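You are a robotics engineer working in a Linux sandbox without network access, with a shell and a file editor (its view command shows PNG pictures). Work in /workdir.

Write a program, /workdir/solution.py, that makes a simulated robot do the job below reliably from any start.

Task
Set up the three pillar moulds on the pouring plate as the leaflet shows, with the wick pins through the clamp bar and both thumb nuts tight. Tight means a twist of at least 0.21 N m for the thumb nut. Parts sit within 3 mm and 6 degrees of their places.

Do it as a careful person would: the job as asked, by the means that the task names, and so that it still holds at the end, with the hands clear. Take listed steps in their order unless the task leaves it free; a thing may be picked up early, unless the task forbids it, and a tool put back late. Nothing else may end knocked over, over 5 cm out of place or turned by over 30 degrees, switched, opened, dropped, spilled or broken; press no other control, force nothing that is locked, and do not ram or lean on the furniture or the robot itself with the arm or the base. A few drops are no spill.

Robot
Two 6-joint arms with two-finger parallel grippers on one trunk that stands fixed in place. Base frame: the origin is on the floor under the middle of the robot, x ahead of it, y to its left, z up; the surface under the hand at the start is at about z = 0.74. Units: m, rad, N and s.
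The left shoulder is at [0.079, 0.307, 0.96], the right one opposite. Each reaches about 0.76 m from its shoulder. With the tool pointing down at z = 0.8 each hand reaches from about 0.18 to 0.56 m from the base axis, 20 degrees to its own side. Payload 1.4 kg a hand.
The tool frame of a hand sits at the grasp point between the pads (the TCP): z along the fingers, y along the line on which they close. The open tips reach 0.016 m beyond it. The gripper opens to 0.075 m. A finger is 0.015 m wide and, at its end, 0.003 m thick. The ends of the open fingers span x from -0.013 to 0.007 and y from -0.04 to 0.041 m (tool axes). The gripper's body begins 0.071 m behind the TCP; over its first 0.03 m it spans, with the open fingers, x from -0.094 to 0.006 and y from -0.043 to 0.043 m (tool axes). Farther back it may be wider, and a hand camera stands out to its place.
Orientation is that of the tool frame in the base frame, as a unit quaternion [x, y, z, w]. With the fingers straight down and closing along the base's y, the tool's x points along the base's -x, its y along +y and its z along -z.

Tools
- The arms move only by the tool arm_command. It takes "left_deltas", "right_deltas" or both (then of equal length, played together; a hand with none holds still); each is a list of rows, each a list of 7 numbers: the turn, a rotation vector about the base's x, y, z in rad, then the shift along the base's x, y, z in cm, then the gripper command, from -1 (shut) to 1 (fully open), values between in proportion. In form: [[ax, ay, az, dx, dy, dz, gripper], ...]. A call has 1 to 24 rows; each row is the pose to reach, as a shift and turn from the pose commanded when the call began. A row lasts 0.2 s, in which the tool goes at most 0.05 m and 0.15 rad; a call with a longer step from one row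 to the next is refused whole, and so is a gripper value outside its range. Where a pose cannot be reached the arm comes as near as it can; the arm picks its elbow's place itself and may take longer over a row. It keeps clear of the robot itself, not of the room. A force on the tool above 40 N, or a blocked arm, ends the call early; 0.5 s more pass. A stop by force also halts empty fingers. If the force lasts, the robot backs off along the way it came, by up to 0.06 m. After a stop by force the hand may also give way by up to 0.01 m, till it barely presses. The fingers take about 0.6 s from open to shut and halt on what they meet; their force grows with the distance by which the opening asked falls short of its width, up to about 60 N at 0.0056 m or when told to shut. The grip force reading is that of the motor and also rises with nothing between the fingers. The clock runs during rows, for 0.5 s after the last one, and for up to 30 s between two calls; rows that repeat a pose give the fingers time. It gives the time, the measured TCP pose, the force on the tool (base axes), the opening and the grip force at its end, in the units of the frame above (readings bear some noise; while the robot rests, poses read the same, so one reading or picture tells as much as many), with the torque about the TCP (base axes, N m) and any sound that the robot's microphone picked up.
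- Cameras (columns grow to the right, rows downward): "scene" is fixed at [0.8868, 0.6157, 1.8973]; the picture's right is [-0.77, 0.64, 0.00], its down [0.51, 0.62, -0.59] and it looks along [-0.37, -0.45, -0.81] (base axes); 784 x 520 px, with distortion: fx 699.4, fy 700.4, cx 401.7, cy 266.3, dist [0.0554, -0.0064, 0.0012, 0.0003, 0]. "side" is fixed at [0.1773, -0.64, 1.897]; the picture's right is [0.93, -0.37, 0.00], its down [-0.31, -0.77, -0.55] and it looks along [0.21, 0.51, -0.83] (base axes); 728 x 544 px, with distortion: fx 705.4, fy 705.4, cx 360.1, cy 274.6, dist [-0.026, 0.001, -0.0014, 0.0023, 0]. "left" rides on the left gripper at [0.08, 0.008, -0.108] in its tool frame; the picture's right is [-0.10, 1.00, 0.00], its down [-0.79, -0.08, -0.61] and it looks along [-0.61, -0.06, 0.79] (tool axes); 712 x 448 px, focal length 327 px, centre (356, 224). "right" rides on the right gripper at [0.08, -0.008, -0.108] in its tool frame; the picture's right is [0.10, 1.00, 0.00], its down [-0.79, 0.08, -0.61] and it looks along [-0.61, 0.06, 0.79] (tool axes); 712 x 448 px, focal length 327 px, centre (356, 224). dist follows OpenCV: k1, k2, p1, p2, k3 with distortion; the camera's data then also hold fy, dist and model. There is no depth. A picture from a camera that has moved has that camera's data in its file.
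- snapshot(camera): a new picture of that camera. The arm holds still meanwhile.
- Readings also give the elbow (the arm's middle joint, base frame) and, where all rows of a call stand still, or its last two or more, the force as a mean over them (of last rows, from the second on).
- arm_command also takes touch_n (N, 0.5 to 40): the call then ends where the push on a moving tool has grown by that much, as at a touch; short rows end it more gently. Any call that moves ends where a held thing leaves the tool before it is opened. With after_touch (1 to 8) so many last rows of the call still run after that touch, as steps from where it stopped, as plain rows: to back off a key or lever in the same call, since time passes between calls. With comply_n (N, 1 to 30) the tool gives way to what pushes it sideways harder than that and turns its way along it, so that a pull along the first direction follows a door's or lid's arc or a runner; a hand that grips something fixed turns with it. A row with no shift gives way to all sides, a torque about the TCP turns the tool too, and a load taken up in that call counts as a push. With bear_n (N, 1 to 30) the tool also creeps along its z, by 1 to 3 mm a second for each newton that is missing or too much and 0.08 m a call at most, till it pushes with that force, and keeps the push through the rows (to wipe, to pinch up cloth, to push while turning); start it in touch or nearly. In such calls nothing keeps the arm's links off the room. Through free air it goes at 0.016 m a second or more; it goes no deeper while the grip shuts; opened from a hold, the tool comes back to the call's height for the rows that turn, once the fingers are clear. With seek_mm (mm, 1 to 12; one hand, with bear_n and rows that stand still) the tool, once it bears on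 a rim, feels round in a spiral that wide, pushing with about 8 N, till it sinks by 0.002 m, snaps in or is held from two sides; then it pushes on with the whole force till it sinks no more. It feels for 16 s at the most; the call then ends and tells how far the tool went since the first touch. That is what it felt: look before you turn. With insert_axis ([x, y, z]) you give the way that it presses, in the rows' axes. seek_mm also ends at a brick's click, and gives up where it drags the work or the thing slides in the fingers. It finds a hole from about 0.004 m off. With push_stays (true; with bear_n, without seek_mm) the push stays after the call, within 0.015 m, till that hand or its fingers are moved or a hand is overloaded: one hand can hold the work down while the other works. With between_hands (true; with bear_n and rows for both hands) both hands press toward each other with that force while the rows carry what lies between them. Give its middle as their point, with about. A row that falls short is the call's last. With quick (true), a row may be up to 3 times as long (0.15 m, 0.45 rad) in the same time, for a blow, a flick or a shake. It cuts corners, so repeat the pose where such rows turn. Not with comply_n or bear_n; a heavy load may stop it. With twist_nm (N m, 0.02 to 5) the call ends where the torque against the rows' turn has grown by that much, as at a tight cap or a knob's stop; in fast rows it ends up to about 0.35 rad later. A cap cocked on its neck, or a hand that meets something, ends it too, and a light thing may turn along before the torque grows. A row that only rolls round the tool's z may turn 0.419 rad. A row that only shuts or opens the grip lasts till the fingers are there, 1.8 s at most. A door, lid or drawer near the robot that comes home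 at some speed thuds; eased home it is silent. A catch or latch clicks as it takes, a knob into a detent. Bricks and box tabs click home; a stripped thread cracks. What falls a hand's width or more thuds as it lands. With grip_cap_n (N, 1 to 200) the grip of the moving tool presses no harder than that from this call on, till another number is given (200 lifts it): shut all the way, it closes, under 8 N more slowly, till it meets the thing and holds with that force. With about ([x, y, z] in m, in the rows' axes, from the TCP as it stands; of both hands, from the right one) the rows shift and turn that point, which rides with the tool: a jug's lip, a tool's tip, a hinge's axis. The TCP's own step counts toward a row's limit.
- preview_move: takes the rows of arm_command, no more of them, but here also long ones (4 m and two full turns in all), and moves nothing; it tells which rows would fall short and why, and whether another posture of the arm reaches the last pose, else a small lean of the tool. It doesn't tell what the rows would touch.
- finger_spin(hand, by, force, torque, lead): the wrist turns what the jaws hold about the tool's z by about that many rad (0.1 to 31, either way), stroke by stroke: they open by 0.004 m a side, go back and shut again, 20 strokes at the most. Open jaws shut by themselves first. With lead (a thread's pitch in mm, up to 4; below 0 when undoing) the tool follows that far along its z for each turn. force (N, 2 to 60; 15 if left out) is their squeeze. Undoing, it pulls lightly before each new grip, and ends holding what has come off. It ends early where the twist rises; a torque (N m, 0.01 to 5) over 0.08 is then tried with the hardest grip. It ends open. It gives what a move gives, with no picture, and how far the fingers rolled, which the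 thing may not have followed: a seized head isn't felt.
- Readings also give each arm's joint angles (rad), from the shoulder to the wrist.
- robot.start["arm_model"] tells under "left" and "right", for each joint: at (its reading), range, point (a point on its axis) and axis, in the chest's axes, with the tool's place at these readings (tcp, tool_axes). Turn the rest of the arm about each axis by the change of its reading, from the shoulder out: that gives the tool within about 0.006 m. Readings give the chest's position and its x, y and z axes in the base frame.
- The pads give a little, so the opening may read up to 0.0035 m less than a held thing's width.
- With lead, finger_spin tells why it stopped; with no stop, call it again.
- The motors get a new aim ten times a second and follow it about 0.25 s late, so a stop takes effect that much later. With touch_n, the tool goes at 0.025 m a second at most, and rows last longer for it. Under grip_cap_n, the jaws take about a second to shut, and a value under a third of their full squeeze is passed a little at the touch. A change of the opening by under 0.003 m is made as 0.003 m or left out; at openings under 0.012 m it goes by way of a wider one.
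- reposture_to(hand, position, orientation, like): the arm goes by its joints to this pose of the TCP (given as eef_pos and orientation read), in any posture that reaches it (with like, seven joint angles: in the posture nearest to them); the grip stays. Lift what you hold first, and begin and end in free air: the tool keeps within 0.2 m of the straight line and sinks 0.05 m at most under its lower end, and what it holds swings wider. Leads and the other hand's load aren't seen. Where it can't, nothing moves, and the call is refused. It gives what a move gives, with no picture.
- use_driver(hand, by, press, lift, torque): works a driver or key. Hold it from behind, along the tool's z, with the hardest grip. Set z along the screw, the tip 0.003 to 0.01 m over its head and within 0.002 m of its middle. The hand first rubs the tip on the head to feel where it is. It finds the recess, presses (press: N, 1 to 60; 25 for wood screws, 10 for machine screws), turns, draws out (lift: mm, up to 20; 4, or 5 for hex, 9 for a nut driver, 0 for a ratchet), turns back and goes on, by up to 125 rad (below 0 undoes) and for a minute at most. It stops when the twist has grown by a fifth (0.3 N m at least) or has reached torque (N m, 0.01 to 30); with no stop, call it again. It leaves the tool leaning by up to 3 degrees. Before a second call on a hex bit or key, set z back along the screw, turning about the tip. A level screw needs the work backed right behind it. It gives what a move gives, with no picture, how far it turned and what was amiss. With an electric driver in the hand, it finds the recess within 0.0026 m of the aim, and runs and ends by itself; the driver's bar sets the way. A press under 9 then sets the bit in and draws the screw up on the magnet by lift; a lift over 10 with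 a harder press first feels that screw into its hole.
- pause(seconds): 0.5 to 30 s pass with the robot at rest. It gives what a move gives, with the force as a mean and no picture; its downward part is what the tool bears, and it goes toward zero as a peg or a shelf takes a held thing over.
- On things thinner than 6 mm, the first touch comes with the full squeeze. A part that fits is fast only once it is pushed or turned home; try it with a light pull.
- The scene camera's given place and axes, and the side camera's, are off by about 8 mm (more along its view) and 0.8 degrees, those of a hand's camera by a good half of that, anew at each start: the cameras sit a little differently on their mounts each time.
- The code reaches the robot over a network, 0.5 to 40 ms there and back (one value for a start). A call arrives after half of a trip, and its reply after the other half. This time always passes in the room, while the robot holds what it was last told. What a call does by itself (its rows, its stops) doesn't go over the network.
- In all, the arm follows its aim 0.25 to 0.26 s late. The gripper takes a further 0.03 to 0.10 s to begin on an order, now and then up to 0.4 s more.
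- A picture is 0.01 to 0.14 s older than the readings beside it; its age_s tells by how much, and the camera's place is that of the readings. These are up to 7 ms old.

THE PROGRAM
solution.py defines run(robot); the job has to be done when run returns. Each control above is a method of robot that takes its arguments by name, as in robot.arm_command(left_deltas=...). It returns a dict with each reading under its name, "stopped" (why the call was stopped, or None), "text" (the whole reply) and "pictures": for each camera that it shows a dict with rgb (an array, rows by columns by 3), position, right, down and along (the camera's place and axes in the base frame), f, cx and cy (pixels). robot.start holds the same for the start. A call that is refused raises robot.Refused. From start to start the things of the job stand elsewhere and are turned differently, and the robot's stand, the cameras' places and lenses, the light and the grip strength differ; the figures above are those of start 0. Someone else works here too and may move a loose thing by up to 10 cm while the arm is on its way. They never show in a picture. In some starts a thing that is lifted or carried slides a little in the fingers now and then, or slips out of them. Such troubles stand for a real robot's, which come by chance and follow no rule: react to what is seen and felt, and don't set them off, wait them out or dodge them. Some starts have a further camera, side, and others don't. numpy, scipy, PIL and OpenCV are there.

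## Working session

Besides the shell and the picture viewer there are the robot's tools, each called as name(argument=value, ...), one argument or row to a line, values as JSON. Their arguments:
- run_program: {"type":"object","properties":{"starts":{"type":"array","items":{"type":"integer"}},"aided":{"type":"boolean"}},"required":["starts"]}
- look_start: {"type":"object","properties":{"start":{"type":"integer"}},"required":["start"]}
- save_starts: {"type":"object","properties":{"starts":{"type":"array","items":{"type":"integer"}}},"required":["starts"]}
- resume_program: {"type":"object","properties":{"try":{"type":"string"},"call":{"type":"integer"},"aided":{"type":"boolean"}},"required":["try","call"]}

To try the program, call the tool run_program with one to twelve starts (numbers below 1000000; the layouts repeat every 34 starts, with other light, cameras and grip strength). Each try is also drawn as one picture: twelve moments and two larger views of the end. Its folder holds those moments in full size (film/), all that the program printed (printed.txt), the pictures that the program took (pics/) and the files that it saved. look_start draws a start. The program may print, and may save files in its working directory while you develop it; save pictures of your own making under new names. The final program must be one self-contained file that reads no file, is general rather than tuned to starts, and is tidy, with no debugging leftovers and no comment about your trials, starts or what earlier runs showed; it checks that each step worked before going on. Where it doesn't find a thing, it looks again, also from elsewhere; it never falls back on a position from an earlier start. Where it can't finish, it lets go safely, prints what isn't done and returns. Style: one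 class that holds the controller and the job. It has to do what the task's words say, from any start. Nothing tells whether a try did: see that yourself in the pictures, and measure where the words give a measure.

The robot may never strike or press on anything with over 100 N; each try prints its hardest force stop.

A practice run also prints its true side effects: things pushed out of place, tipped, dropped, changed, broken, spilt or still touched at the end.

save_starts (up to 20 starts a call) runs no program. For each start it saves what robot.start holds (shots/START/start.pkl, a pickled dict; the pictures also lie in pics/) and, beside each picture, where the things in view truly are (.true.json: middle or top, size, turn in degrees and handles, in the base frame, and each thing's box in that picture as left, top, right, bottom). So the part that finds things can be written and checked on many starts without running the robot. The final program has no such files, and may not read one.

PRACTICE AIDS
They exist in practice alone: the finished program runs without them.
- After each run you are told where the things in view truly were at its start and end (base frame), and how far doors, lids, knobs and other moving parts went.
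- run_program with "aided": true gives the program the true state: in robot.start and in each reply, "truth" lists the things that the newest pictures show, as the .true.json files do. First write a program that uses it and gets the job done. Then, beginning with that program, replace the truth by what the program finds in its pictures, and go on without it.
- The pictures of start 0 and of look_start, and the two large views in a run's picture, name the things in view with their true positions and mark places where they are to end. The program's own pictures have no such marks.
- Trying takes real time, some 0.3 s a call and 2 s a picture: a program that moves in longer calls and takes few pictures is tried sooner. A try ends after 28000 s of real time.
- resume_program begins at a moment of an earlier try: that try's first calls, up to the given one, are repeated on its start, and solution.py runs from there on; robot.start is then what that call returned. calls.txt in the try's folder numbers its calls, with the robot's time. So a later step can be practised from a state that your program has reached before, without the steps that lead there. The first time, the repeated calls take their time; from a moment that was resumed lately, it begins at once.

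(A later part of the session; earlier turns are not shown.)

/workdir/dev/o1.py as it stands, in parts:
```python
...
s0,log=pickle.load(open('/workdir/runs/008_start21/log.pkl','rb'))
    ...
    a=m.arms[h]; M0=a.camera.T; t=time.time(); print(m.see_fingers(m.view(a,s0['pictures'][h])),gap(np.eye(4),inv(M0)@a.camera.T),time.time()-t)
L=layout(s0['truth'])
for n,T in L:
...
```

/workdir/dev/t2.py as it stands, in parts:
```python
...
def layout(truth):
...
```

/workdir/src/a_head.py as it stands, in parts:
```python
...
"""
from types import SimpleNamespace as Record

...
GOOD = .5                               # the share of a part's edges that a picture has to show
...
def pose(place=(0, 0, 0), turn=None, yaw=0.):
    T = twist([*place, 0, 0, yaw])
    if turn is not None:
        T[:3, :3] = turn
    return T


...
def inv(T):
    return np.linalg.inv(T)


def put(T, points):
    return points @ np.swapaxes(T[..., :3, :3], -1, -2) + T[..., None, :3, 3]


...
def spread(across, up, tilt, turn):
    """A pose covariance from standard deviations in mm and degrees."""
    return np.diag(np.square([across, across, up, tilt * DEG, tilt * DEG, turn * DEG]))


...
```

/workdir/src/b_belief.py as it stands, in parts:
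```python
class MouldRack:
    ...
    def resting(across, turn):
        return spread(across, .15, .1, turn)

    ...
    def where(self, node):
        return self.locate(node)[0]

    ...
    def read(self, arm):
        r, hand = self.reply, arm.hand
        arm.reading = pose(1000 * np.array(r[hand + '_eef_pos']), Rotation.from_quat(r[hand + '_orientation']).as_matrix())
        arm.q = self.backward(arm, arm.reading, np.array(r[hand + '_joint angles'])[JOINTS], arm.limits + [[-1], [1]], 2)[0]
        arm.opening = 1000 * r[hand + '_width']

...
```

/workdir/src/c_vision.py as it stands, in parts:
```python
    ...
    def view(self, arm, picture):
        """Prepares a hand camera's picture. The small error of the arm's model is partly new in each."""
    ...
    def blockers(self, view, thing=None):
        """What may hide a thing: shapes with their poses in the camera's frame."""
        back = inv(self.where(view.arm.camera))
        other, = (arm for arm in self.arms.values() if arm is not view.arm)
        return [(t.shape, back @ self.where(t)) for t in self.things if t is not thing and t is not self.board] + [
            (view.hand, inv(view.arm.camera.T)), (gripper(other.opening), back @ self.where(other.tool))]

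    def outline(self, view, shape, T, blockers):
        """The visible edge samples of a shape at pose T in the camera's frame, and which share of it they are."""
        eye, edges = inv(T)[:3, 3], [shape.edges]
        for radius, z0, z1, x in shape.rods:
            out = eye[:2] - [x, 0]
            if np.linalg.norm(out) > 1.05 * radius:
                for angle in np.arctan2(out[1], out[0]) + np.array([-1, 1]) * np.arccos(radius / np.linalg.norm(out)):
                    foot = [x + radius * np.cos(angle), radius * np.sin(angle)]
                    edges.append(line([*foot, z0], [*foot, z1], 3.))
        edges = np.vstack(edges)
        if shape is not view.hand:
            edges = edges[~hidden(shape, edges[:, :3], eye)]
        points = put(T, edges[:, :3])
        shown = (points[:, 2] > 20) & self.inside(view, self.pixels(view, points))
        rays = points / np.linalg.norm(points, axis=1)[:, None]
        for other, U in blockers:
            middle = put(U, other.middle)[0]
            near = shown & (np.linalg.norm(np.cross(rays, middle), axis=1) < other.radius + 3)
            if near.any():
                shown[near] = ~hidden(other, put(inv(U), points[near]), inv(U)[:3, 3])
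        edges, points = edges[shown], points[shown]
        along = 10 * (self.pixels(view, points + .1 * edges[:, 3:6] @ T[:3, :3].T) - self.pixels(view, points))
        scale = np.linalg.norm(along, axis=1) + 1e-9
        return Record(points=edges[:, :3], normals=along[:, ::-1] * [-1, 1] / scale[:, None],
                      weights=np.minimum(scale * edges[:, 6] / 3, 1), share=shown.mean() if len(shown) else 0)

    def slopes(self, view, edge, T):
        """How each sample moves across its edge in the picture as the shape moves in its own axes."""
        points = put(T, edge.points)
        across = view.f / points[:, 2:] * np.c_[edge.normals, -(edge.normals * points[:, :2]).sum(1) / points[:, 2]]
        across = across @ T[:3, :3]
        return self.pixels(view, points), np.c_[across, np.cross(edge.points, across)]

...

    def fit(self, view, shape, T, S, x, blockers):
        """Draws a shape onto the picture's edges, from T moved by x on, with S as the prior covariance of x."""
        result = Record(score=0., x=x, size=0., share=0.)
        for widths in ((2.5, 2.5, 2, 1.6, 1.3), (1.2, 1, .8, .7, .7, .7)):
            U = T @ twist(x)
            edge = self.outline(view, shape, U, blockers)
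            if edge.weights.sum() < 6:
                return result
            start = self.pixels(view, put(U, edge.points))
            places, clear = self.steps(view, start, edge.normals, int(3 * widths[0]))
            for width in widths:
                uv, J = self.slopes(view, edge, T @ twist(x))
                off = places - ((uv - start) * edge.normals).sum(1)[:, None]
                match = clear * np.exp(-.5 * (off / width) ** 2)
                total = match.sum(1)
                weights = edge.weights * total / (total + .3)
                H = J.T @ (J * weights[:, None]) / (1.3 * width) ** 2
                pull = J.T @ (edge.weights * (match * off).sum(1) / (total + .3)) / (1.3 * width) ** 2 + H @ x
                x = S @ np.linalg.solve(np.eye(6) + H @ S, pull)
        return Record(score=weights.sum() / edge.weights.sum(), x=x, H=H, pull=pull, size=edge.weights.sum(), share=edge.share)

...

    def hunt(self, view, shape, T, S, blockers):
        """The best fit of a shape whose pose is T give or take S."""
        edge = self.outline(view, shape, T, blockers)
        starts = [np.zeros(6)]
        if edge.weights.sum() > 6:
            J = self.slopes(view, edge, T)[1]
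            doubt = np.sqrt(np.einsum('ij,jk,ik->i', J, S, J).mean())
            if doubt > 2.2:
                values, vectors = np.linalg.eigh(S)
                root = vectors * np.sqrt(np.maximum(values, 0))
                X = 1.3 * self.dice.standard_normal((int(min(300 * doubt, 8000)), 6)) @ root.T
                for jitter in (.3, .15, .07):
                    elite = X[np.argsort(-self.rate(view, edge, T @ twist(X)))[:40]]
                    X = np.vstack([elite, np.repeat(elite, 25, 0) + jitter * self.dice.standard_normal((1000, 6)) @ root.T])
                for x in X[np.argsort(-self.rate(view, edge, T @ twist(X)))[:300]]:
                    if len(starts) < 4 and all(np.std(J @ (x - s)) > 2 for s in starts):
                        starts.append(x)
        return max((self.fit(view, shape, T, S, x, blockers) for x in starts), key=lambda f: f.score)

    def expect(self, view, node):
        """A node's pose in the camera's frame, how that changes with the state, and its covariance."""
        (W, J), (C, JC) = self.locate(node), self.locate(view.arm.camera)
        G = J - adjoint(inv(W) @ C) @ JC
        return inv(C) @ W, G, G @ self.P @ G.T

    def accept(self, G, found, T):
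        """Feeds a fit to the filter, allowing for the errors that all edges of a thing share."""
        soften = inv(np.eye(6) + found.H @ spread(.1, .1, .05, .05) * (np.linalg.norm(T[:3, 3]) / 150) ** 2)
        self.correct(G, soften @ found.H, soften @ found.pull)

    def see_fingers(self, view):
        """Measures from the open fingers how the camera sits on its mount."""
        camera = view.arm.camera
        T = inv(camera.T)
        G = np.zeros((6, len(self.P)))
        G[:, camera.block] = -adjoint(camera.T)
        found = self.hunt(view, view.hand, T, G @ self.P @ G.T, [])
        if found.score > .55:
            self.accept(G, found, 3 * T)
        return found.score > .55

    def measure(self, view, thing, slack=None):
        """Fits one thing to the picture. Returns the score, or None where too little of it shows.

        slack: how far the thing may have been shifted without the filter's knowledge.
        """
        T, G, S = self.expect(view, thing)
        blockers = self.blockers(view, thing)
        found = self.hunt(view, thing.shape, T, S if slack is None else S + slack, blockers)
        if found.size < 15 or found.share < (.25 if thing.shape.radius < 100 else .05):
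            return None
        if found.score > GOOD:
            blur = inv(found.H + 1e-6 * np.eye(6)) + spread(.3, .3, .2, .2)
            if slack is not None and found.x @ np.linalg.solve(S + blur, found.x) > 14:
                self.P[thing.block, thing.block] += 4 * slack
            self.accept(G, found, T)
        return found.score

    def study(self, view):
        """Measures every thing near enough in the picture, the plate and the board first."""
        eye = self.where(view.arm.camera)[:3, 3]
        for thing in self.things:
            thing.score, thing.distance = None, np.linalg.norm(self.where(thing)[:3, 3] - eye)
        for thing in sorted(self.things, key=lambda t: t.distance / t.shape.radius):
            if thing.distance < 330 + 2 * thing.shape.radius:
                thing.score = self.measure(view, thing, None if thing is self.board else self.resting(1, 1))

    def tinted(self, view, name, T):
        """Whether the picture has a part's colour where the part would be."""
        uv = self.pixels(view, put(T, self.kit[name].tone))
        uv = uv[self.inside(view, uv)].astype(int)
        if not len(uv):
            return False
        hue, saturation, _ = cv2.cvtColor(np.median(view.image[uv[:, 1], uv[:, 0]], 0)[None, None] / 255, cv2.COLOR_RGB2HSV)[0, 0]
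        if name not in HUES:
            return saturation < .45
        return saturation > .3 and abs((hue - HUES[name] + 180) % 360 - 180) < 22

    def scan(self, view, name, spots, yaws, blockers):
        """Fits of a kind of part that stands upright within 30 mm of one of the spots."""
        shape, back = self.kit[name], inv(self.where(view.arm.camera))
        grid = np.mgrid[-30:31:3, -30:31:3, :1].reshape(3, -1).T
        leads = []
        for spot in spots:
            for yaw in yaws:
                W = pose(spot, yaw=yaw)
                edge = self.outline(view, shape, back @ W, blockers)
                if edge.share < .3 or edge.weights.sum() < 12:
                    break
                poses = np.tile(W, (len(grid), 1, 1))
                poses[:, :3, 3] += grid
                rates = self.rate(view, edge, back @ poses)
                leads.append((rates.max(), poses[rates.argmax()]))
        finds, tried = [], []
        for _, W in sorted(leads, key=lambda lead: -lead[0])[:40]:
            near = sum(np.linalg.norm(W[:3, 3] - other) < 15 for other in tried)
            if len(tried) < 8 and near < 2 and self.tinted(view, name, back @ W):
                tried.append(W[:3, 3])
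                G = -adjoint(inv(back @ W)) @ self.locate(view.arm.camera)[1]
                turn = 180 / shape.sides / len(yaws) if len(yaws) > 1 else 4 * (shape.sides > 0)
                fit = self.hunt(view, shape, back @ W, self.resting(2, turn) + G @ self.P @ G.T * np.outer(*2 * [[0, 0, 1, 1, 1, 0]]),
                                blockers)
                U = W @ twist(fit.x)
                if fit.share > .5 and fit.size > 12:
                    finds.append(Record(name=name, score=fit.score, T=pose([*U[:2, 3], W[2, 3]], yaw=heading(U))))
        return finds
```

```bash
cd /workdir; python3 - <<'E'
s=open('src/c_vision.py').read()
s=s.replace('''    def fit(self, view, shape, T, S, x, blockers):
        """Draws a shape onto the picture's edges, from T moved by x on, with S as the prior covariance of x."""''','''    def fit(self, view, trace, T, S, x):
        """Draws an outline onto the picture's edges, from T moved by x on, with S as the prior covariance of x."""''')
s=s.replace("            edge = self.outline(view, shape, U, blockers)\n            if edge.weights.sum() < 6","            edge = trace(U)\n            if edge.weights.sum() < 6")
s=s.replace('''    def hunt(self, view, shape, T, S, blockers):
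        """The best fit of a shape whose pose is T give or take S."""
        edge = self.outline(view, shape, T, blockers)
        starts = [np.zeros(6)]
        if edge.weights.sum() > 6:
            J = self.slopes(view, edge, T)[1]
            doubt = np.sqrt(np.einsum('ij,jk,ik->i', J, S, J).mean())
            if doubt > 2.2:
''','''    def doubt(self, view, edge, T, S):
        """By how many pixels an outline may be off."""
        J = self.slopes(view, edge, T)[1]
        return np.sqrt(np.einsum('ij,jk,ik->i', J, S, J).mean()) if edge.weights.sum() > 6 else 0

    def hunt(self, view, trace, T, S):
        """The best fit of an outline whose pose is T give or take S; trace gives the outline for a pose."""
        edge = trace(T)
        starts, doubt = [np.zeros(6)], self.doubt(view, edge, T, S)
        if doubt > 2.2:
                J = self.slopes(view, edge, T)[1]
''')
a=s.index("                J = self.slopes(view, edge, T)[1]"); b=s.index("        return max((self.fit(")
s=s[:a]+''.join(l[4:] for l in s[a:b].splitlines(True))+s[b:]
s=s.replace("self.fit(view, shape, T, S, x, blockers) for x","self.fit(view, trace, T, S, x) for x")
s=s.replace("self.hunt(view, view.hand, T, G @ self.P @ G.T, [])","self.hunt(view, partial(self.outline, view, view.hand, []), T, G @ self.P @ G.T)")
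s=s.replace("def outline(self, view, shape, T, blockers)","def outline(self, view, shape, blockers, T)")
s=s.replace("self.outline(view, shape, back @ W, blockers)","self.outline(view, shape, blockers, back @ W)")
s=s.replace('''        blockers = self.blockers(view, thing)
        found = self.hunt(view, thing.shape, T, S if slack is None else S + slack, blockers)
''','''        trace = partial(self.outline, view, thing.shape, self.blockers(view, thing))
        found = self.hunt(view, trace, T, S + slack)
''')
s=s.replace("def measure(self, view, thing, slack=None)","def measure(self, view, thing, slack)").replace("if slack is not None and found.x","if found.x")
s=s.replace('''    def accept(self, G, found, T):
        """Feeds a fit to the filter, allowing for the errors that all edges of a thing share."""
        soften = inv(np.eye(6) + found.H @ spread(.1, .1, .05, .05) * (np.linalg.norm(T[:3, 3]) / 150) ** 2)
''','''    def accept(self, G, found, bias):
        """Feeds a fit to the filter, allowing for a bias, in mm, that all its edges share."""
        soften = inv(np.eye(6) + found.H @ spread(bias, bias, bias / 2, bias / 2))
''').replace("self.accept(G, found, 3 * T)","self.accept(G, found, .5)").replace("self.accept(G, found, T)","self.accept(G, found, np.linalg.norm(T[:3, 3]) / 1500)")
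a=s.index("    def study("); b=s.index("    def tinted")
s=s[:a]+'''    def align(self, view, things):
        """Where the camera's own pose is in doubt, fits all standing things as one."""
        T, G, S = self.expect(view, things[0])
        members = [(t.shape, self.blockers(view, t), inv(self.where(things[0])) @ self.where(t)) for t in things]

        def trace(U):
            edges = [self.outline(view, shape, [(s, U @ inv(T) @ B) for s, B in blockers[:-2]] + blockers[-2:], U @ link)
                     for shape, blockers, link in members]
            return Record(points=np.vstack([put(link, e.points) for e, (_, _, link) in zip(edges, members)]), share=1.,
                          normals=np.vstack([e.normals for e in edges]), weights=np.concatenate([e.weights for e in edges]))

        if self.doubt(view, trace(T), T, S) > 3:
            found = self.hunt(view, trace, T, S)
            if found.score < GOOD - .08 or found.size < 60:
                return False
            self.accept(G, found, .7)
        return True

    def study(self, view):
        """Measures every thing that is near enough to the camera, the most prominent first."""
        eye = self.where(view.arm.camera)[:3, 3]
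        for thing in self.things:
            thing.score, thing.distance = None, np.linalg.norm(self.where(thing)[:3, 3] - eye)
        near = sorted((t for t in self.things if t.distance < 330 + 2 * t.shape.radius), key=lambda t: t.distance / t.shape.radius)
        standing = [t for t in near if t.parent is None or t.parent is self.plate]
        if standing and self.align(view, standing):
            for thing in near:
                thing.score = self.measure(view, thing, self.resting(1, 1))

'''+s[b:]
s=s.replace("if t is not thing and t is not self.board]","if t is not thing]")
s=s.replace('''                fit = self.hunt(view, shape, back @ W, self.resting(2, turn) + G @ self.P @ G.T * np.outer(*2 * [[0, 0, 1, 1, 1, 0]]),
                                blockers)
''','''                S = self.resting(2, turn) + G @ self.P @ G.T * np.outer(*2 * [[0, 0, 1, 1, 1, 0]])
                fit = self.hunt(view, partial(self.outline, view, shape, blockers), back @ W, S)
''')
open('src/c_vision.py','w').write(s)
s=open('src/a_head.py').read().replace("from types import","from functools import partial\nfrom types import"); open('src/a_head.py','w').write(s)
s=open('dev/o1.py').read().replace("L=layout(s0['truth'])","L=[l for l in layout(s0['truth']) if l[0]!='board']"); open('dev/o1.py','w').write(s)
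E
python3 dev/o1.py
```

```text
True [ 4.25  0.11 -1.76 -0.    0.   -0.  ] 0.10564970970153809
True [-0.12  0.86  3.    0.   -0.   -0.  ] 0.09005308151245117
0 left [-1.33 -1.4  -5.11] [ 1.13 -1.95 -0.02] ppl0.70 rse0.70 hse0.70 wpi0.70 wpi0.68 cba0.73 0.98
1 left [ 0.33 -0.03  1.26] [ 0.12  0.08 -0.12] ppl0.70 rse0.70 hse0.71 sse0.66 wpi0.70 wpi0.71 cba0.74 0.51
2 left [-0.29 -0.58  0.58] [-0.25  0.22  0.27] ppl0.69 rse0.72 hse0.70 sse0.67 wpi0.71 wpi0.72 wpi0.68 cba0.76 0.61
3 left [-0.64  0.5   0.27] [-0.05  0.01 -0.05] ppl0.66 hse0.72 sse0.71 wpi0.71 wpi0.69 0.47
4 left [ 0.22 -0.64  0.41] [ 0.03  0.09 -0.1 ] ppl0.65 hse0.70 sse0.69 wpi0.70 wpi0.72 0.43
5 left [ 0.58 -1.23  0.86] [-0.04  0.11  0.05] ppl0.68 hse0.71 sse0.67 wpi0.69 wpi0.69 0.55
6 left [-0.45  0.81  0.39] [-0.03  0.09  0.02] sse0.70 wpi0.69 0.57
7 left [-0.11 -1.03  0.92] [ 0.06  0.15 -0.08] ppl0.62 sse0.71 wpi0.71 0.66
8 left [-0.04  0.26  0.19] [-0.15 -0.03 -0.09] hse0.70 sse0.70 wpi0.72 wpi0.73 0.46
9 left [-0.12  0.99  0.23] [-0.07  0.    0.1 ] sse0.70 wpi0.73 wpi0.71 0.42
10 left [-0.41  0.14  0.24] [-0.11  0.02 -0.03] sse0.68 wpi0.72 0.16
11 left [-0.1   0.57 -0.06] [ 0.32  0.09 -0.03] ppl0.68 sse0.71 cba0.76 0.18
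12 left [-0.13  1.16  0.18] [-0.16 -0.07 -0.13] ppl0.65 sse0.70 0.16
13 left [ 0.21  0.05 -0.13] [ 0.2   0.07 -0.06] ppl0.64 rtu0.68 0.21
14 left [0.54 0.15 0.66] [-0.02  0.09 -0.26] ppl0.58 rtu0.66 0.24
15 left [ 0.41  1.1  -0.16] [-0.05  0.14 -0.12] ppl0.65 stu0.69 0.27
16 left [0.49 1.12 0.43] [-0.11 -0.06 -0.19] ppl0.63 stu0.67 rtu0.69 0.24
17 left [-0.21 -0.02 -0.74] [ 0.08 -0.23 -0.1 ] ppl0.65 rse0.72 hse0.71 wpi0.69 cba0.09 0.37
18 left [ 0.27 -0.46 -0.05] [ 0.01 -0.21 -0.02] ppl0.66 hse0.71 sse0.69 htu0.68 cba0.13 0.2
19 left [-0.33  0.72  0.25] [ 0.02 -0.02  0.11] ppl0.62 cba0.14 0.22
20 left [-0.02 -1.59  0.36] [ 0.25 -0.1  -0.24] ppl0.66 cba0.14 0.31
21 left [0. 0. 0.] [0. 0. 0.]  0.17
22 left [-1.08 -0.11  0.  ] [-0.    0.04 -0.05] ppl0.72 0.3
23 left [-0.66  0.86  0.05] [ 0.07 -0.07  0.08] ppl0.68 sse0.72 stu0.70 cba0.00 0.45
24 left [-0.38 -0.1  -0.49] [ 0.09 -0.03  0.02] ppl0.67 hse0.71 sse0.70 wpi0.72 wpi0.74 0.24
25 left [-0.23 -0.3   0.02] [ 0.14 -0.03 -0.05] ppl0.67 rse0.69 hse0.70 sse0.68 wpi0.74 wpi0.73 wpi0.71 cba0.01 0.2
26 left [-1.23 -0.43 -0.77] [-0.05 -0.01  0.12] ppl0.67 cba0.12 0.17
27 left [-0.81  0.91  0.7 ] [-0.05 -0.02 -0.03] ppl0.68 hse0.72 sse0.71 wpi0.72 wpi0.74 wpi0.74 0.19
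28 left [ 0.09 -0.68  0.08] [0.11 0.03 0.02] ppl0.69 rse0.69 hse0.68 wpi0.73 wpi0.73 wpi0.73 cba0.08 0.14
29 right [ 4.67  0.9  -0.6 ] [-0.46  1.4  -2.69] ppl0.65 htu0.71 stu0.68 cco0.70 cco0.70 tnu0.61 cba0.20 0.93
30 right [-0.42 -0.05  0.29] [0.27 0.21 0.27] ppl0.68 htu0.67 stu0.64 rtu0.68 cco0.73 tnu0.68 tnu0.66 cba0.24 0.65
31 right [-0.02  0.68  0.72] [-0.04  0.04  0.01] ppl0.63 stu0.69 rtu0.69 tnu0.66 tnu0.68 0.26
32 right [0.17 0.68 0.56] [ 0.02  0.18 -0.04] rtu0.69 0.45
33 right [-0.35  0.14 -0.5 ] [0.2  0.03 0.  ] stu0.68 cco0.74 tnu0.68 tnu0.66 0.25
34 right [ 0.14 -0.9   0.27] [0.02 0.04 0.01] stu0.67 cco0.69 tnu0.69 tnu0.65 0.27
35 right [ 0.62 -0.72  0.49] [-0.01  0.02  0.09] stu0.67 cco0.70 tnu0.67 tnu0.63 0.23
36 right [-0.5  -0.09 -0.14] [ 0.13 -0.06  0.  ] stu0.72 rtu0.72 tnu0.63 tnu0.66 0.21
37 right [-0.37 -1.05  0.19] [0.08 0.01 0.03] rtu0.69 tnu0.67 tnu0.66 0.29
38 right [ 0.21 -1.02  0.3 ] [ 0.02  0.05 -0.01] ppl0.66 htu0.66 stu0.70 rtu0.66 cco0.66 tnu0.67 tnu0.66 0.48
39 right [-0.74  0.35  0.18] [-0.13 -0.1  -0.01] ppl0.67 stu0.72 rtu0.69 tnu0.63 tnu0.63 cba0.02 0.51
40 right [-0.49 -0.25 -0.2 ] [-0.11 -0.03  0.11] ppl0.65 htu0.71 stu0.71 rtu0.72 cco0.71 cco0.65 tnu0.66 cba0.13 0.28
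41 right [-0.09 -0.41 -0.58] [-0.02 -0.03 -0.12] ppl0.63 rtu0.72 cba0.11 0.31
pouring plate [-0.35  0.21  0.24] [ 0.01 -0.03  0.17]
round seal [-0.    0.04 -0.05] [-0.01  0.02  0.  ]
hexagon seal [ 0.02 -0.01  0.  ] [-0.06  0.04 -0.02]
square seal [ 0.04 -0.09 -0.06] [-0.01 -0.05 -0.05]
wick pin [-0.05  0.17 -0.03] [ 0.    0.08 -0.  ]
wick pin [0.15 0.02 0.02] [-0.04  0.08  0.  ]
wick pin [ 0.31 -0.09 -0.03] [-0.07 -0.   -0.  ]
hexagon mould tube [-0.22  0.04 -0.14] [0.07 0.01 0.07]
square mould tube [ 0.02  0.04 -0.04] [0.03 0.03 0.  ]
round mould tube [ 0.09  0.09 -0.04] [ 0.03  0.13 -0.  ]
nylon collar [-0.16 -0.05  0.01] [-0. -0.  0.]
nylon collar [-0.11 -0.02 -0.03] [-0.   -0.02 -0.  ]
thumb nut [ 0.07 -0.04  0.01] [ 0.02 -0.04 -0.  ]
thumb nut [ 0.15 -0.04  0.04] [ 0.01 -0.03  0.  ]
clamp bar [ 0.06 -0.04  0.1 ] [ 0.02 -0.01  0.06]
[ 0.17  0.88 -0.23 -1.92  1.04  0.08] [-7.59 -2.01 -0.83  0.   -0.01 -0.  ]
[ 0.11  0.84  0.21  0.62 -0.56  2.8 ] [ 7.46 -4.61  0.37 -0.   -0.01  0.  ]
```

```bash
cd /workdir; ls -la . src dev runs | head -100; cat src/a_head.py
```

```text
.:
total 44
drwxr-xr-x  9 agent agent 4096 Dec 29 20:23 .
drwxr-xr-x 22 root  root  4096 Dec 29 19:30 ..
drwxr-xr-x  2 agent agent 4096 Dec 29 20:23 dev
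drwxr-xr-x  2 agent agent 4096 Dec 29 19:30 pics
drwxr-xr-x  9 agent agent 4096 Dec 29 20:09 runs
drwxr-xr-x 36 agent agent 4096 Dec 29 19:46 shots
-rw-r--r--  1 agent agent 4528 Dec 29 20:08 solution.py
drwxr-xr-x  2 agent agent 4096 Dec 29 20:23 src
drwxr-xr-x  3 agent agent 4096 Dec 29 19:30 start0
drwxr-xr-x  2 agent agent 4096 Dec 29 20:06 v

dev:
total 196576
drwxr-xr-x 2 agent agent      4096 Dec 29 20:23 .
drwxr-xr-x 9 agent agent      4096 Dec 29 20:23 ..
-rw-r--r-- 1 agent agent      1254 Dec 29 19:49 armcls.txt
-rw-r--r-- 1 agent agent      2594 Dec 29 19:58 base.py
-rw-r--r-- 1 agent agent      3715 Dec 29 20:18 fing.pkl
-rw-r--r-- 1 agent agent      4647 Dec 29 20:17 fing.py
-rw-r--r-- 1 agent agent 201171887 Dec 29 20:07 fit8.pkl
-rw-r--r-- 1 agent agent      2060 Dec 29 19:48 kin.py
-rw-r--r-- 1 agent agent      1181 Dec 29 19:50 mont.py
-rw-r--r-- 1 agent agent      1279 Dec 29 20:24 o1.py
-rw-r--r-- 1 agent agent       953 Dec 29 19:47 sheet.py
-rw-r--r-- 1 agent agent       608 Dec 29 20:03 t1.py
-rw-r--r-- 1 agent agent      1803 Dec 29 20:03 t2.py
-rw-r--r-- 1 agent agent      1786 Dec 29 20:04 t3.py
-rw-r--r-- 1 agent agent      1444 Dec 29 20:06 t4.py
-rw-r--r-- 1 agent agent       657 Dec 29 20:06 t5.py
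-rw-r--r-- 1 agent agent       699 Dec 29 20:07 t6.py
-rw-r--r-- 1 agent agent       752 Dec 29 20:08 t7.py
-rw-r--r-- 1 agent agent      2037 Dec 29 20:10 t8.py
-rw-r--r-- 1 agent agent      2515 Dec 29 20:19 t8b.py
-rw-r--r-- 1 agent agent      2601 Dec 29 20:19 t8c.py
-rw-r--r-- 1 agent agent       975 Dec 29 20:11 t9.py
-rw-r--r-- 1 agent agent       787 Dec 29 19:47 tab.py
-rw-r--r-- 1 agent agent       822 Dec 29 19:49 tri.py
-rw-r--r-- 1 agent agent      9734 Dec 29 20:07 vis0.py
-rw-r--r-- 1 agent agent       666 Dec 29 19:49 ws.py
-rw-r--r-- 1 agent agent       746 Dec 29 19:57 zoom.py

runs:
total 36
drwxr-xr-x 9 agent agent 4096 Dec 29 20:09 .
drwxr-xr-x 9 agent agent 4096 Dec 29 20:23 ..
drwxr-xr-x 3 agent agent 4096 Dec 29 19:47 003_start7
drwxr-xr-x 4 agent agent 4096 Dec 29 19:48 004_start0
drwxr-xr-x 4 agent agent 4096 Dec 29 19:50 005_start0
drwxr-xr-x 4 agent agent 4096 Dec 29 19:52 006_start0
drwxr-xr-x 4 agent agent 4096 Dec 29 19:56 007_start21
drwxr-xr-x 4 agent agent 4096 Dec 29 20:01 008_start21
drwxr-xr-x 4 agent agent 4096 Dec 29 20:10 009_start21

src:
total 44
drwxr-xr-x 2 agent agent  4096 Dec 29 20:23 .
drwxr-xr-x 9 agent agent  4096 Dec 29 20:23 ..
-rw-r--r-- 1 agent agent 11018 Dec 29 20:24 a_head.py
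-rw-r--r-- 1 agent agent  6525 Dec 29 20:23 b_belief.py
-rw-r--r-- 1 agent agent 13782 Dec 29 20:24 c_vision.py
"""Sets up the pillar mould rack: seals, wick pins, tubes, clamp bar, collars and thumb nuts.

Lengths are in mm, angles in rad, poses are 4 x 4 matrices. The hand cameras measure each part by
fitting its edges. One Kalman filter holds the parts' poses together with the errors of the arms
and of the camera mounts, so every picture also calibrates the arm that took it.
"""
from functools import partial
from types import SimpleNamespace as Record

import cv2
import numpy as np
from scipy.spatial import ConvexHull
from scipy.spatial.transform import Rotation

HANDS = ('left', 'right')
JOINTS = [0, 1, 3, 4, 5, 6]             # the six real joints among the seven readings
DEG = np.pi / 180
TABLE, BOARD = 740., 751.               # heights of the table and of the work board on it
OPEN = 75.
POCKETS = {'hexagon': (6, 26, -78), 'round': (0, 28, 0), 'square': (4, 24, 78)}   # sides, half width, place
STUDS = (-130, 130)
STUD_TOP = 142.5
FINGER_OUTLINE = np.array([[-37.6, 1.1, -29.1], [-14.2, 0, -.1], [-5.7, 0, 8.9], [-2.1, .6, 14.9], [5.9, .9, 14.9],
                           [8, 2.5, 13.4], [9, 5.6, -9.1], [9.9, 7.6, -20.1], [9.5, 22, -53.1]])
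GOOD = .5                               # the share of a part's edges that a picture has to show
HUES = {'round seal': 178, 'hexagon seal': 27, 'square seal': 340, 'clamp bar': 18, 'thumb nut': 43}
PAD = np.array([1., 0, 11])             # the point of the tool frame that is put on a part's axis


def pose(place=(0, 0, 0), turn=None, yaw=0.):
    T = twist([*place, 0, 0, yaw])
    if turn is not None:
        T[:3, :3] = turn
    return T


def twist(x):
    """The pose, or poses, for rows of a shift and a rotation vector."""
    x = np.array(x, float)
    T = np.tile(np.eye(4), x.shape[:-1] + (1, 1))
    T[..., :3, :3] = Rotation.from_rotvec(x[..., 3:]).as_matrix()
    T[..., :3, 3] = x[..., :3]
    return T


def inv(T):
    return np.linalg.inv(T)


def put(T, points):
    return points @ np.swapaxes(T[..., :3, :3], -1, -2) + T[..., None, :3, 3]


def shifted(T, by):
    return pose(by) @ T


def gap(A, B):
    """The shift and the rotation vector that lead from pose A to pose B, in the outer frame's axes."""
    turn = Rotation.from_matrix(B[..., :3, :3] @ np.swapaxes(A[..., :3, :3], -1, -2))
    return np.concatenate([B[..., :3, 3] - A[..., :3, 3], turn.as_rotvec()], -1)


def moved(T, by):
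    """The inverse of gap: T shifted and turned about its own origin."""
    return pose(T[:3, 3] + by[:3], Rotation.from_rotvec(by[3:]).as_matrix() @ T[:3, :3])


def skew(v):
    return np.array([[0, -v[2], v[1]], [v[2], 0, -v[0]], [-v[1], v[0], 0]])


def adjoint(T):
    R = T[:3, :3]
    return np.block([[R, skew(T[:3, 3]) @ R], [np.zeros((3, 3)), R]])


def spread(across, up, tilt, turn):
    """A pose covariance from standard deviations in mm and degrees."""
    return np.diag(np.square([across, across, up, tilt * DEG, tilt * DEG, turn * DEG]))


def pointing(tilt, yaw):
    """The tool's orientation with the fingers tilted from straight down toward the heading yaw."""
    return Rotation.from_euler('ZY', [yaw, np.pi - tilt]).as_matrix()


def heading(T):
    return np.arctan2(T[1, 0], T[0, 0])


def flats(sides):
    angle = (np.arange(sides or 24) + (sides == 6) / 2) * 2 * np.pi / (sides or 24)
    return np.c_[np.cos(angle), np.sin(angle)]


def corners(sides, half, x):
    N, h = flats(sides), np.resize(half, sides)
    return np.array([np.linalg.solve(N[[i - 1, i]], h[[i - 1, i]]) for i in range(sides)]) + [x, 0]


def line(a, b, step):
    """Samples of an edge: rows of a point, the edge's direction and the length that the sample stands for."""
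    a, b = np.array(a, float), np.array(b, float)
    length = np.linalg.norm(b - a)
    n = max(2, int(length / step))
    return np.c_[a + (np.arange(n)[:, None] + .5) / n * (b - a), np.tile([*(b - a) / length, length / n], (n, 1))]


def ring(sides, half, z, x=0, step=2.):
    if sides:
        C = np.c_[corners(sides, half, x), np.full(sides, z)]
        return np.vstack([line(C[i - 1], C[i], step) for i in range(sides)])
    n = max(12, int(2 * np.pi * half / step))
    c, s = np.cos(np.arange(n) * 2 * np.pi / n), np.sin(np.arange(n) * 2 * np.pi / n)
    return np.c_[x + half * c, half * s, np.full(n, z), -s, c, 0 * c, np.full(n, 2 * np.pi * half / n)]


def prism(sides, half, z0, z1, x=0):
    """The faces of an upright prism: rows of the outward normal and the offset."""
    N = flats(sides)
    return np.vstack([np.c_[N, np.zeros(len(N)), np.resize(half, len(N)) + N[:, 0] * x], [0, 0, 1, z1], [0, 0, -1, -z0]])


def model(rings, walls, solids, **facts):
    """A part's look and bulk. Its origin is the middle of its underside.

    rings: level edges (sides, half width, z, x), walls: (sides, half width, z0, z1, x),
    solids: a wall's numbers and the half width and floor of a hole in it, or None.
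    """
    edges = [ring(*r, step=2. if np.max(r[1]) < 100 else 5.) for r in rings]
    edges += [line([*c, z0], [*c, z1], 2.) for sides, half, z0, z1, x in walls if sides for c in corners(sides, half, x)]
    bodies = [(prism(*s[:5]), s[5] and prism(s[0], s[5][0], s[5][1], s[3] + 1, s[4])) for s in solids]
    cloud = np.vstack([ring(sides, half, z, x, 9.)[::6 if np.max(half) < 5 else 1, :3] for sides, half, z0, z1, x, _ in solids
                       for z in np.linspace(z0, z1, 2 + int((z1 - z0) / (5 if np.max(half) < 5 else 20)))])
    middle = (cloud.min(0) + cloud.max(0)) / 2
    return Record(edges=np.vstack(edges), rods=[w[1:] for w in walls if not w[0]], bodies=bodies, cloud=cloud,
                  middle=middle, radius=np.linalg.norm(cloud - middle, axis=1).max(), **facts)


def kit():
    """The models of the parts.

    sides: symmetry (0 is round), width and height: of the grip, tone: points that show the part's colour.
    """
    parts = {}
    rings, walls = [(4, (149.6, 44.6), .5, 0), (4, (149.6, 44.6), 11.6, 0)], []
    solids = [(4, (150, 45), 0, 12, 0, None)]
    for form, (n, a, x) in POCKETS.items():
        rim, boss = a + .45 + 3.15 * (np.cos(np.pi / n) if n else 1), a - 5.9
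        rings += [(n, rim, 12, x), (n, rim, 16.9, x), (n, a + .45, 15.5, x), (n, a + .45, 12, x)]
        solids += [(n, rim, 12, 15.5, x, (a + .45, 0)), (n, rim, 15.5, 17, x, (a + 1.8, 0))]
        parts[form + ' seal'] = model(
            [(n, half, z, 0) for half, z in ((a, .8), (a, 11.7), (boss, 12), (boss, 18.4), (boss - 1.5, 20), (13.65, 20),
                                             (12.45, 18.8), (12.45, 12))],
            [(n, a, .8, 11.7, 0), (n, boss, 12, 18.4, 0)],
            [(n, a, .8, 11.7, 0, None), (n, boss, 11.7, 18.4, 0, (12.45, 12)), (n, boss - 1.5, 18.4, 20, 0, (13.65, 12))],
            sides=n, width=2 * a, height=11, tone=ring(n, a - 3, 12)[:, :3])
        parts[form + ' tube'] = model(
            [(n, a - 3, 0, 0), (n, a - 3, 85, 0), (n, a - 5.5, 84.8, 0)], [(n, a - 3, 0, 85, 0)],
            [(n, a - 3, 0, 85, 0, (a - 5.5, -1))], sides=n, width=2 * a - 6, height=62, tone=ring(n, a - 3, 60)[:, :3])
    for x in STUDS:
        rings += [(0, 3.9, 12, x), (0, 2.9, STUD_TOP, x)]
        walls += [(0, 3.95, 12, 140, x)]
        solids += [(0, 4, 12, 140.5, x, None), (0, 2.9, 140.5, STUD_TOP, x, None)]
    parts['plate'] = model(rings, walls, solids, sides=1, width=90, height=7, tone=line([-145, 38, 12], [145, 38, 12], 9)[:, :3])
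    parts['wick pin'] = model([(0, 11.8, .2, 0), (0, 12, 4.4, 0)], [(0, 1.5, 4.4, 107, 0)],
                              [(0, 12, 0, 4.4, 0, None), (0, 1.5, 4.4, 108, 0, None)],
                              sides=0, width=3, height=48, tone=ring(0, 7, 4.4)[:, :3])
    parts['clamp bar'] = model(
        [(4, (150, 11), 0, 0), (4, (150, 11), 12, 0)] + [(0, 4.55, 12, x) for x in STUDS]
        + [(0, 2.8, 12, x) for _, _, x in POCKETS.values()], [(4, (150, 11), 0, 12, 0)], [(4, (150, 11), 0, 12, 0, None)],
        sides=2, width=22, height=7, tone=line([-145, 7, 12], [145, 7, 12], 9)[:, :3])
    parts['collar'] = model([(0, 11, .2, 0), (0, 11, 9, 0), (0, 4.4, 8.1, 0)], [(0, 11, 0, 9, 0)],
                            [(0, 11, 0, 8.1, 0, (4.4, -1)), (0, 11, 8.1, 9, 0, (5.5, -1))],
                            sides=0, width=22, height=6.5, tone=ring(0, 8, 9)[:, :3])
    parts['thumb nut'] = model([(0, 14.7, 4, 0), (0, 14.7, 14, 0), (0, 13.7, 15.1, 0), (0, 4.3, 15, 0), (0, 9.3, 0, 0)],
                               [(0, 14.7, 4, 14, 0)],
                               [(0, 9.3, 0, 4, 0, None), (0, 14.7, 4, 14, 0, None), (0, 13.7, 14, 15, 0, None)],
                               sides=0, width=29, height=9, tone=ring(0, 9, 15)[:, :3])
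    parts['board'] = model([(4, (380, 160), 0, 0)], [], [(4, (380, 160), -11, 0, 0, None)], sides=2)
    return parts


def gripper(opening):
    """The hand in its tool frame as convex bodies: the fingers, the body, the wrist and the camera."""
    def slab(*rows):
        return [(x, y, z) for z, x0, x1, y0, y1 in rows for x in (x0, x1) for y in (y0, y1)]

    knee = (-19, -32, 10, 0, 8)
    finger = [slab((16, -3, 5.5, 0, 2.5), (12, -7, 8, 0, 3.3), knee),
              slab(knee, (-42, -60, 10, 0, 18), (-54, -95, 10, 0, 24), (-71, -95, 10, 0, 31))]
    pieces = [(np.array(p) + [0, opening / 2, 0]) * [1, side, 1] for side in (-1, 1) for p in finger]
    pieces += [slab((-59, -95, 10, -45, 45), (-110, -95, 10, -45, 45)), slab((-110, -80, -8, -36, 36), (-205, -80, -8, -36, 36)),
               slab((-105, 0, 70, -12, 12), (-128, 0, 70, -12, 12)),
               slab((-97, 90, 91, -22, 22), (-118, 66, 109, -22, 22), (-139, 84, 85, -22, 22))]
    faces = [np.unique(ConvexHull(p).equations.round(6), axis=0) * [1, 1, 1, -1] for p in pieces]
    edges = np.vstack([line(*(FINGER_OUTLINE[i:i + 2] + [0, opening / 2, 0]) * [1, side, 1], 2.)
                       for side in (-1, 1) for i in range(len(FINGER_OUTLINE) - 1)])
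    return Record(faces=faces, bodies=[(f + [0, 0, 0, 1.2], None) for f in faces[:5]], cloud=np.vstack(pieces), edges=edges,
                  rods=[], middle=np.array([-40., 0, -45]), radius=120.)


def depth(faces, points):
    """How far points lie outside a convex body; negative inside."""
    return (points @ faces[:, :3].T - faces[:, 3]).max(-1)


def crossing(faces, grow, points, eye):
    """The stretch of each line of sight, from its point (0) to the eye (1), that lies inside a convex body."""
    a = points @ faces[:, :3].T - faces[:, 3] - grow
    d = faces[:, :3] @ eye - faces[:, 3] - grow - a
    t = -a / np.where(np.abs(d) < 1e-9, 1e-9, d)
    return np.where(d <= -1e-9, t, 0).max(1), np.where(d > -1e-9, t, 1).min(1)


def hidden(shape, points, eye):
    result = np.zeros(len(points), bool)
    for body, hole in shape.bodies:
        enter, leave = crossing(body, -.3, points, eye)
        hit = leave > enter
        if hole is not None and hit.any():
            first, last = crossing(hole, .3, points[hit], eye)
            hit[hit] = (first > enter[hit] + 1e-6) | (last < leave[hit] - 1e-6)
        result |= hit
    return result
```

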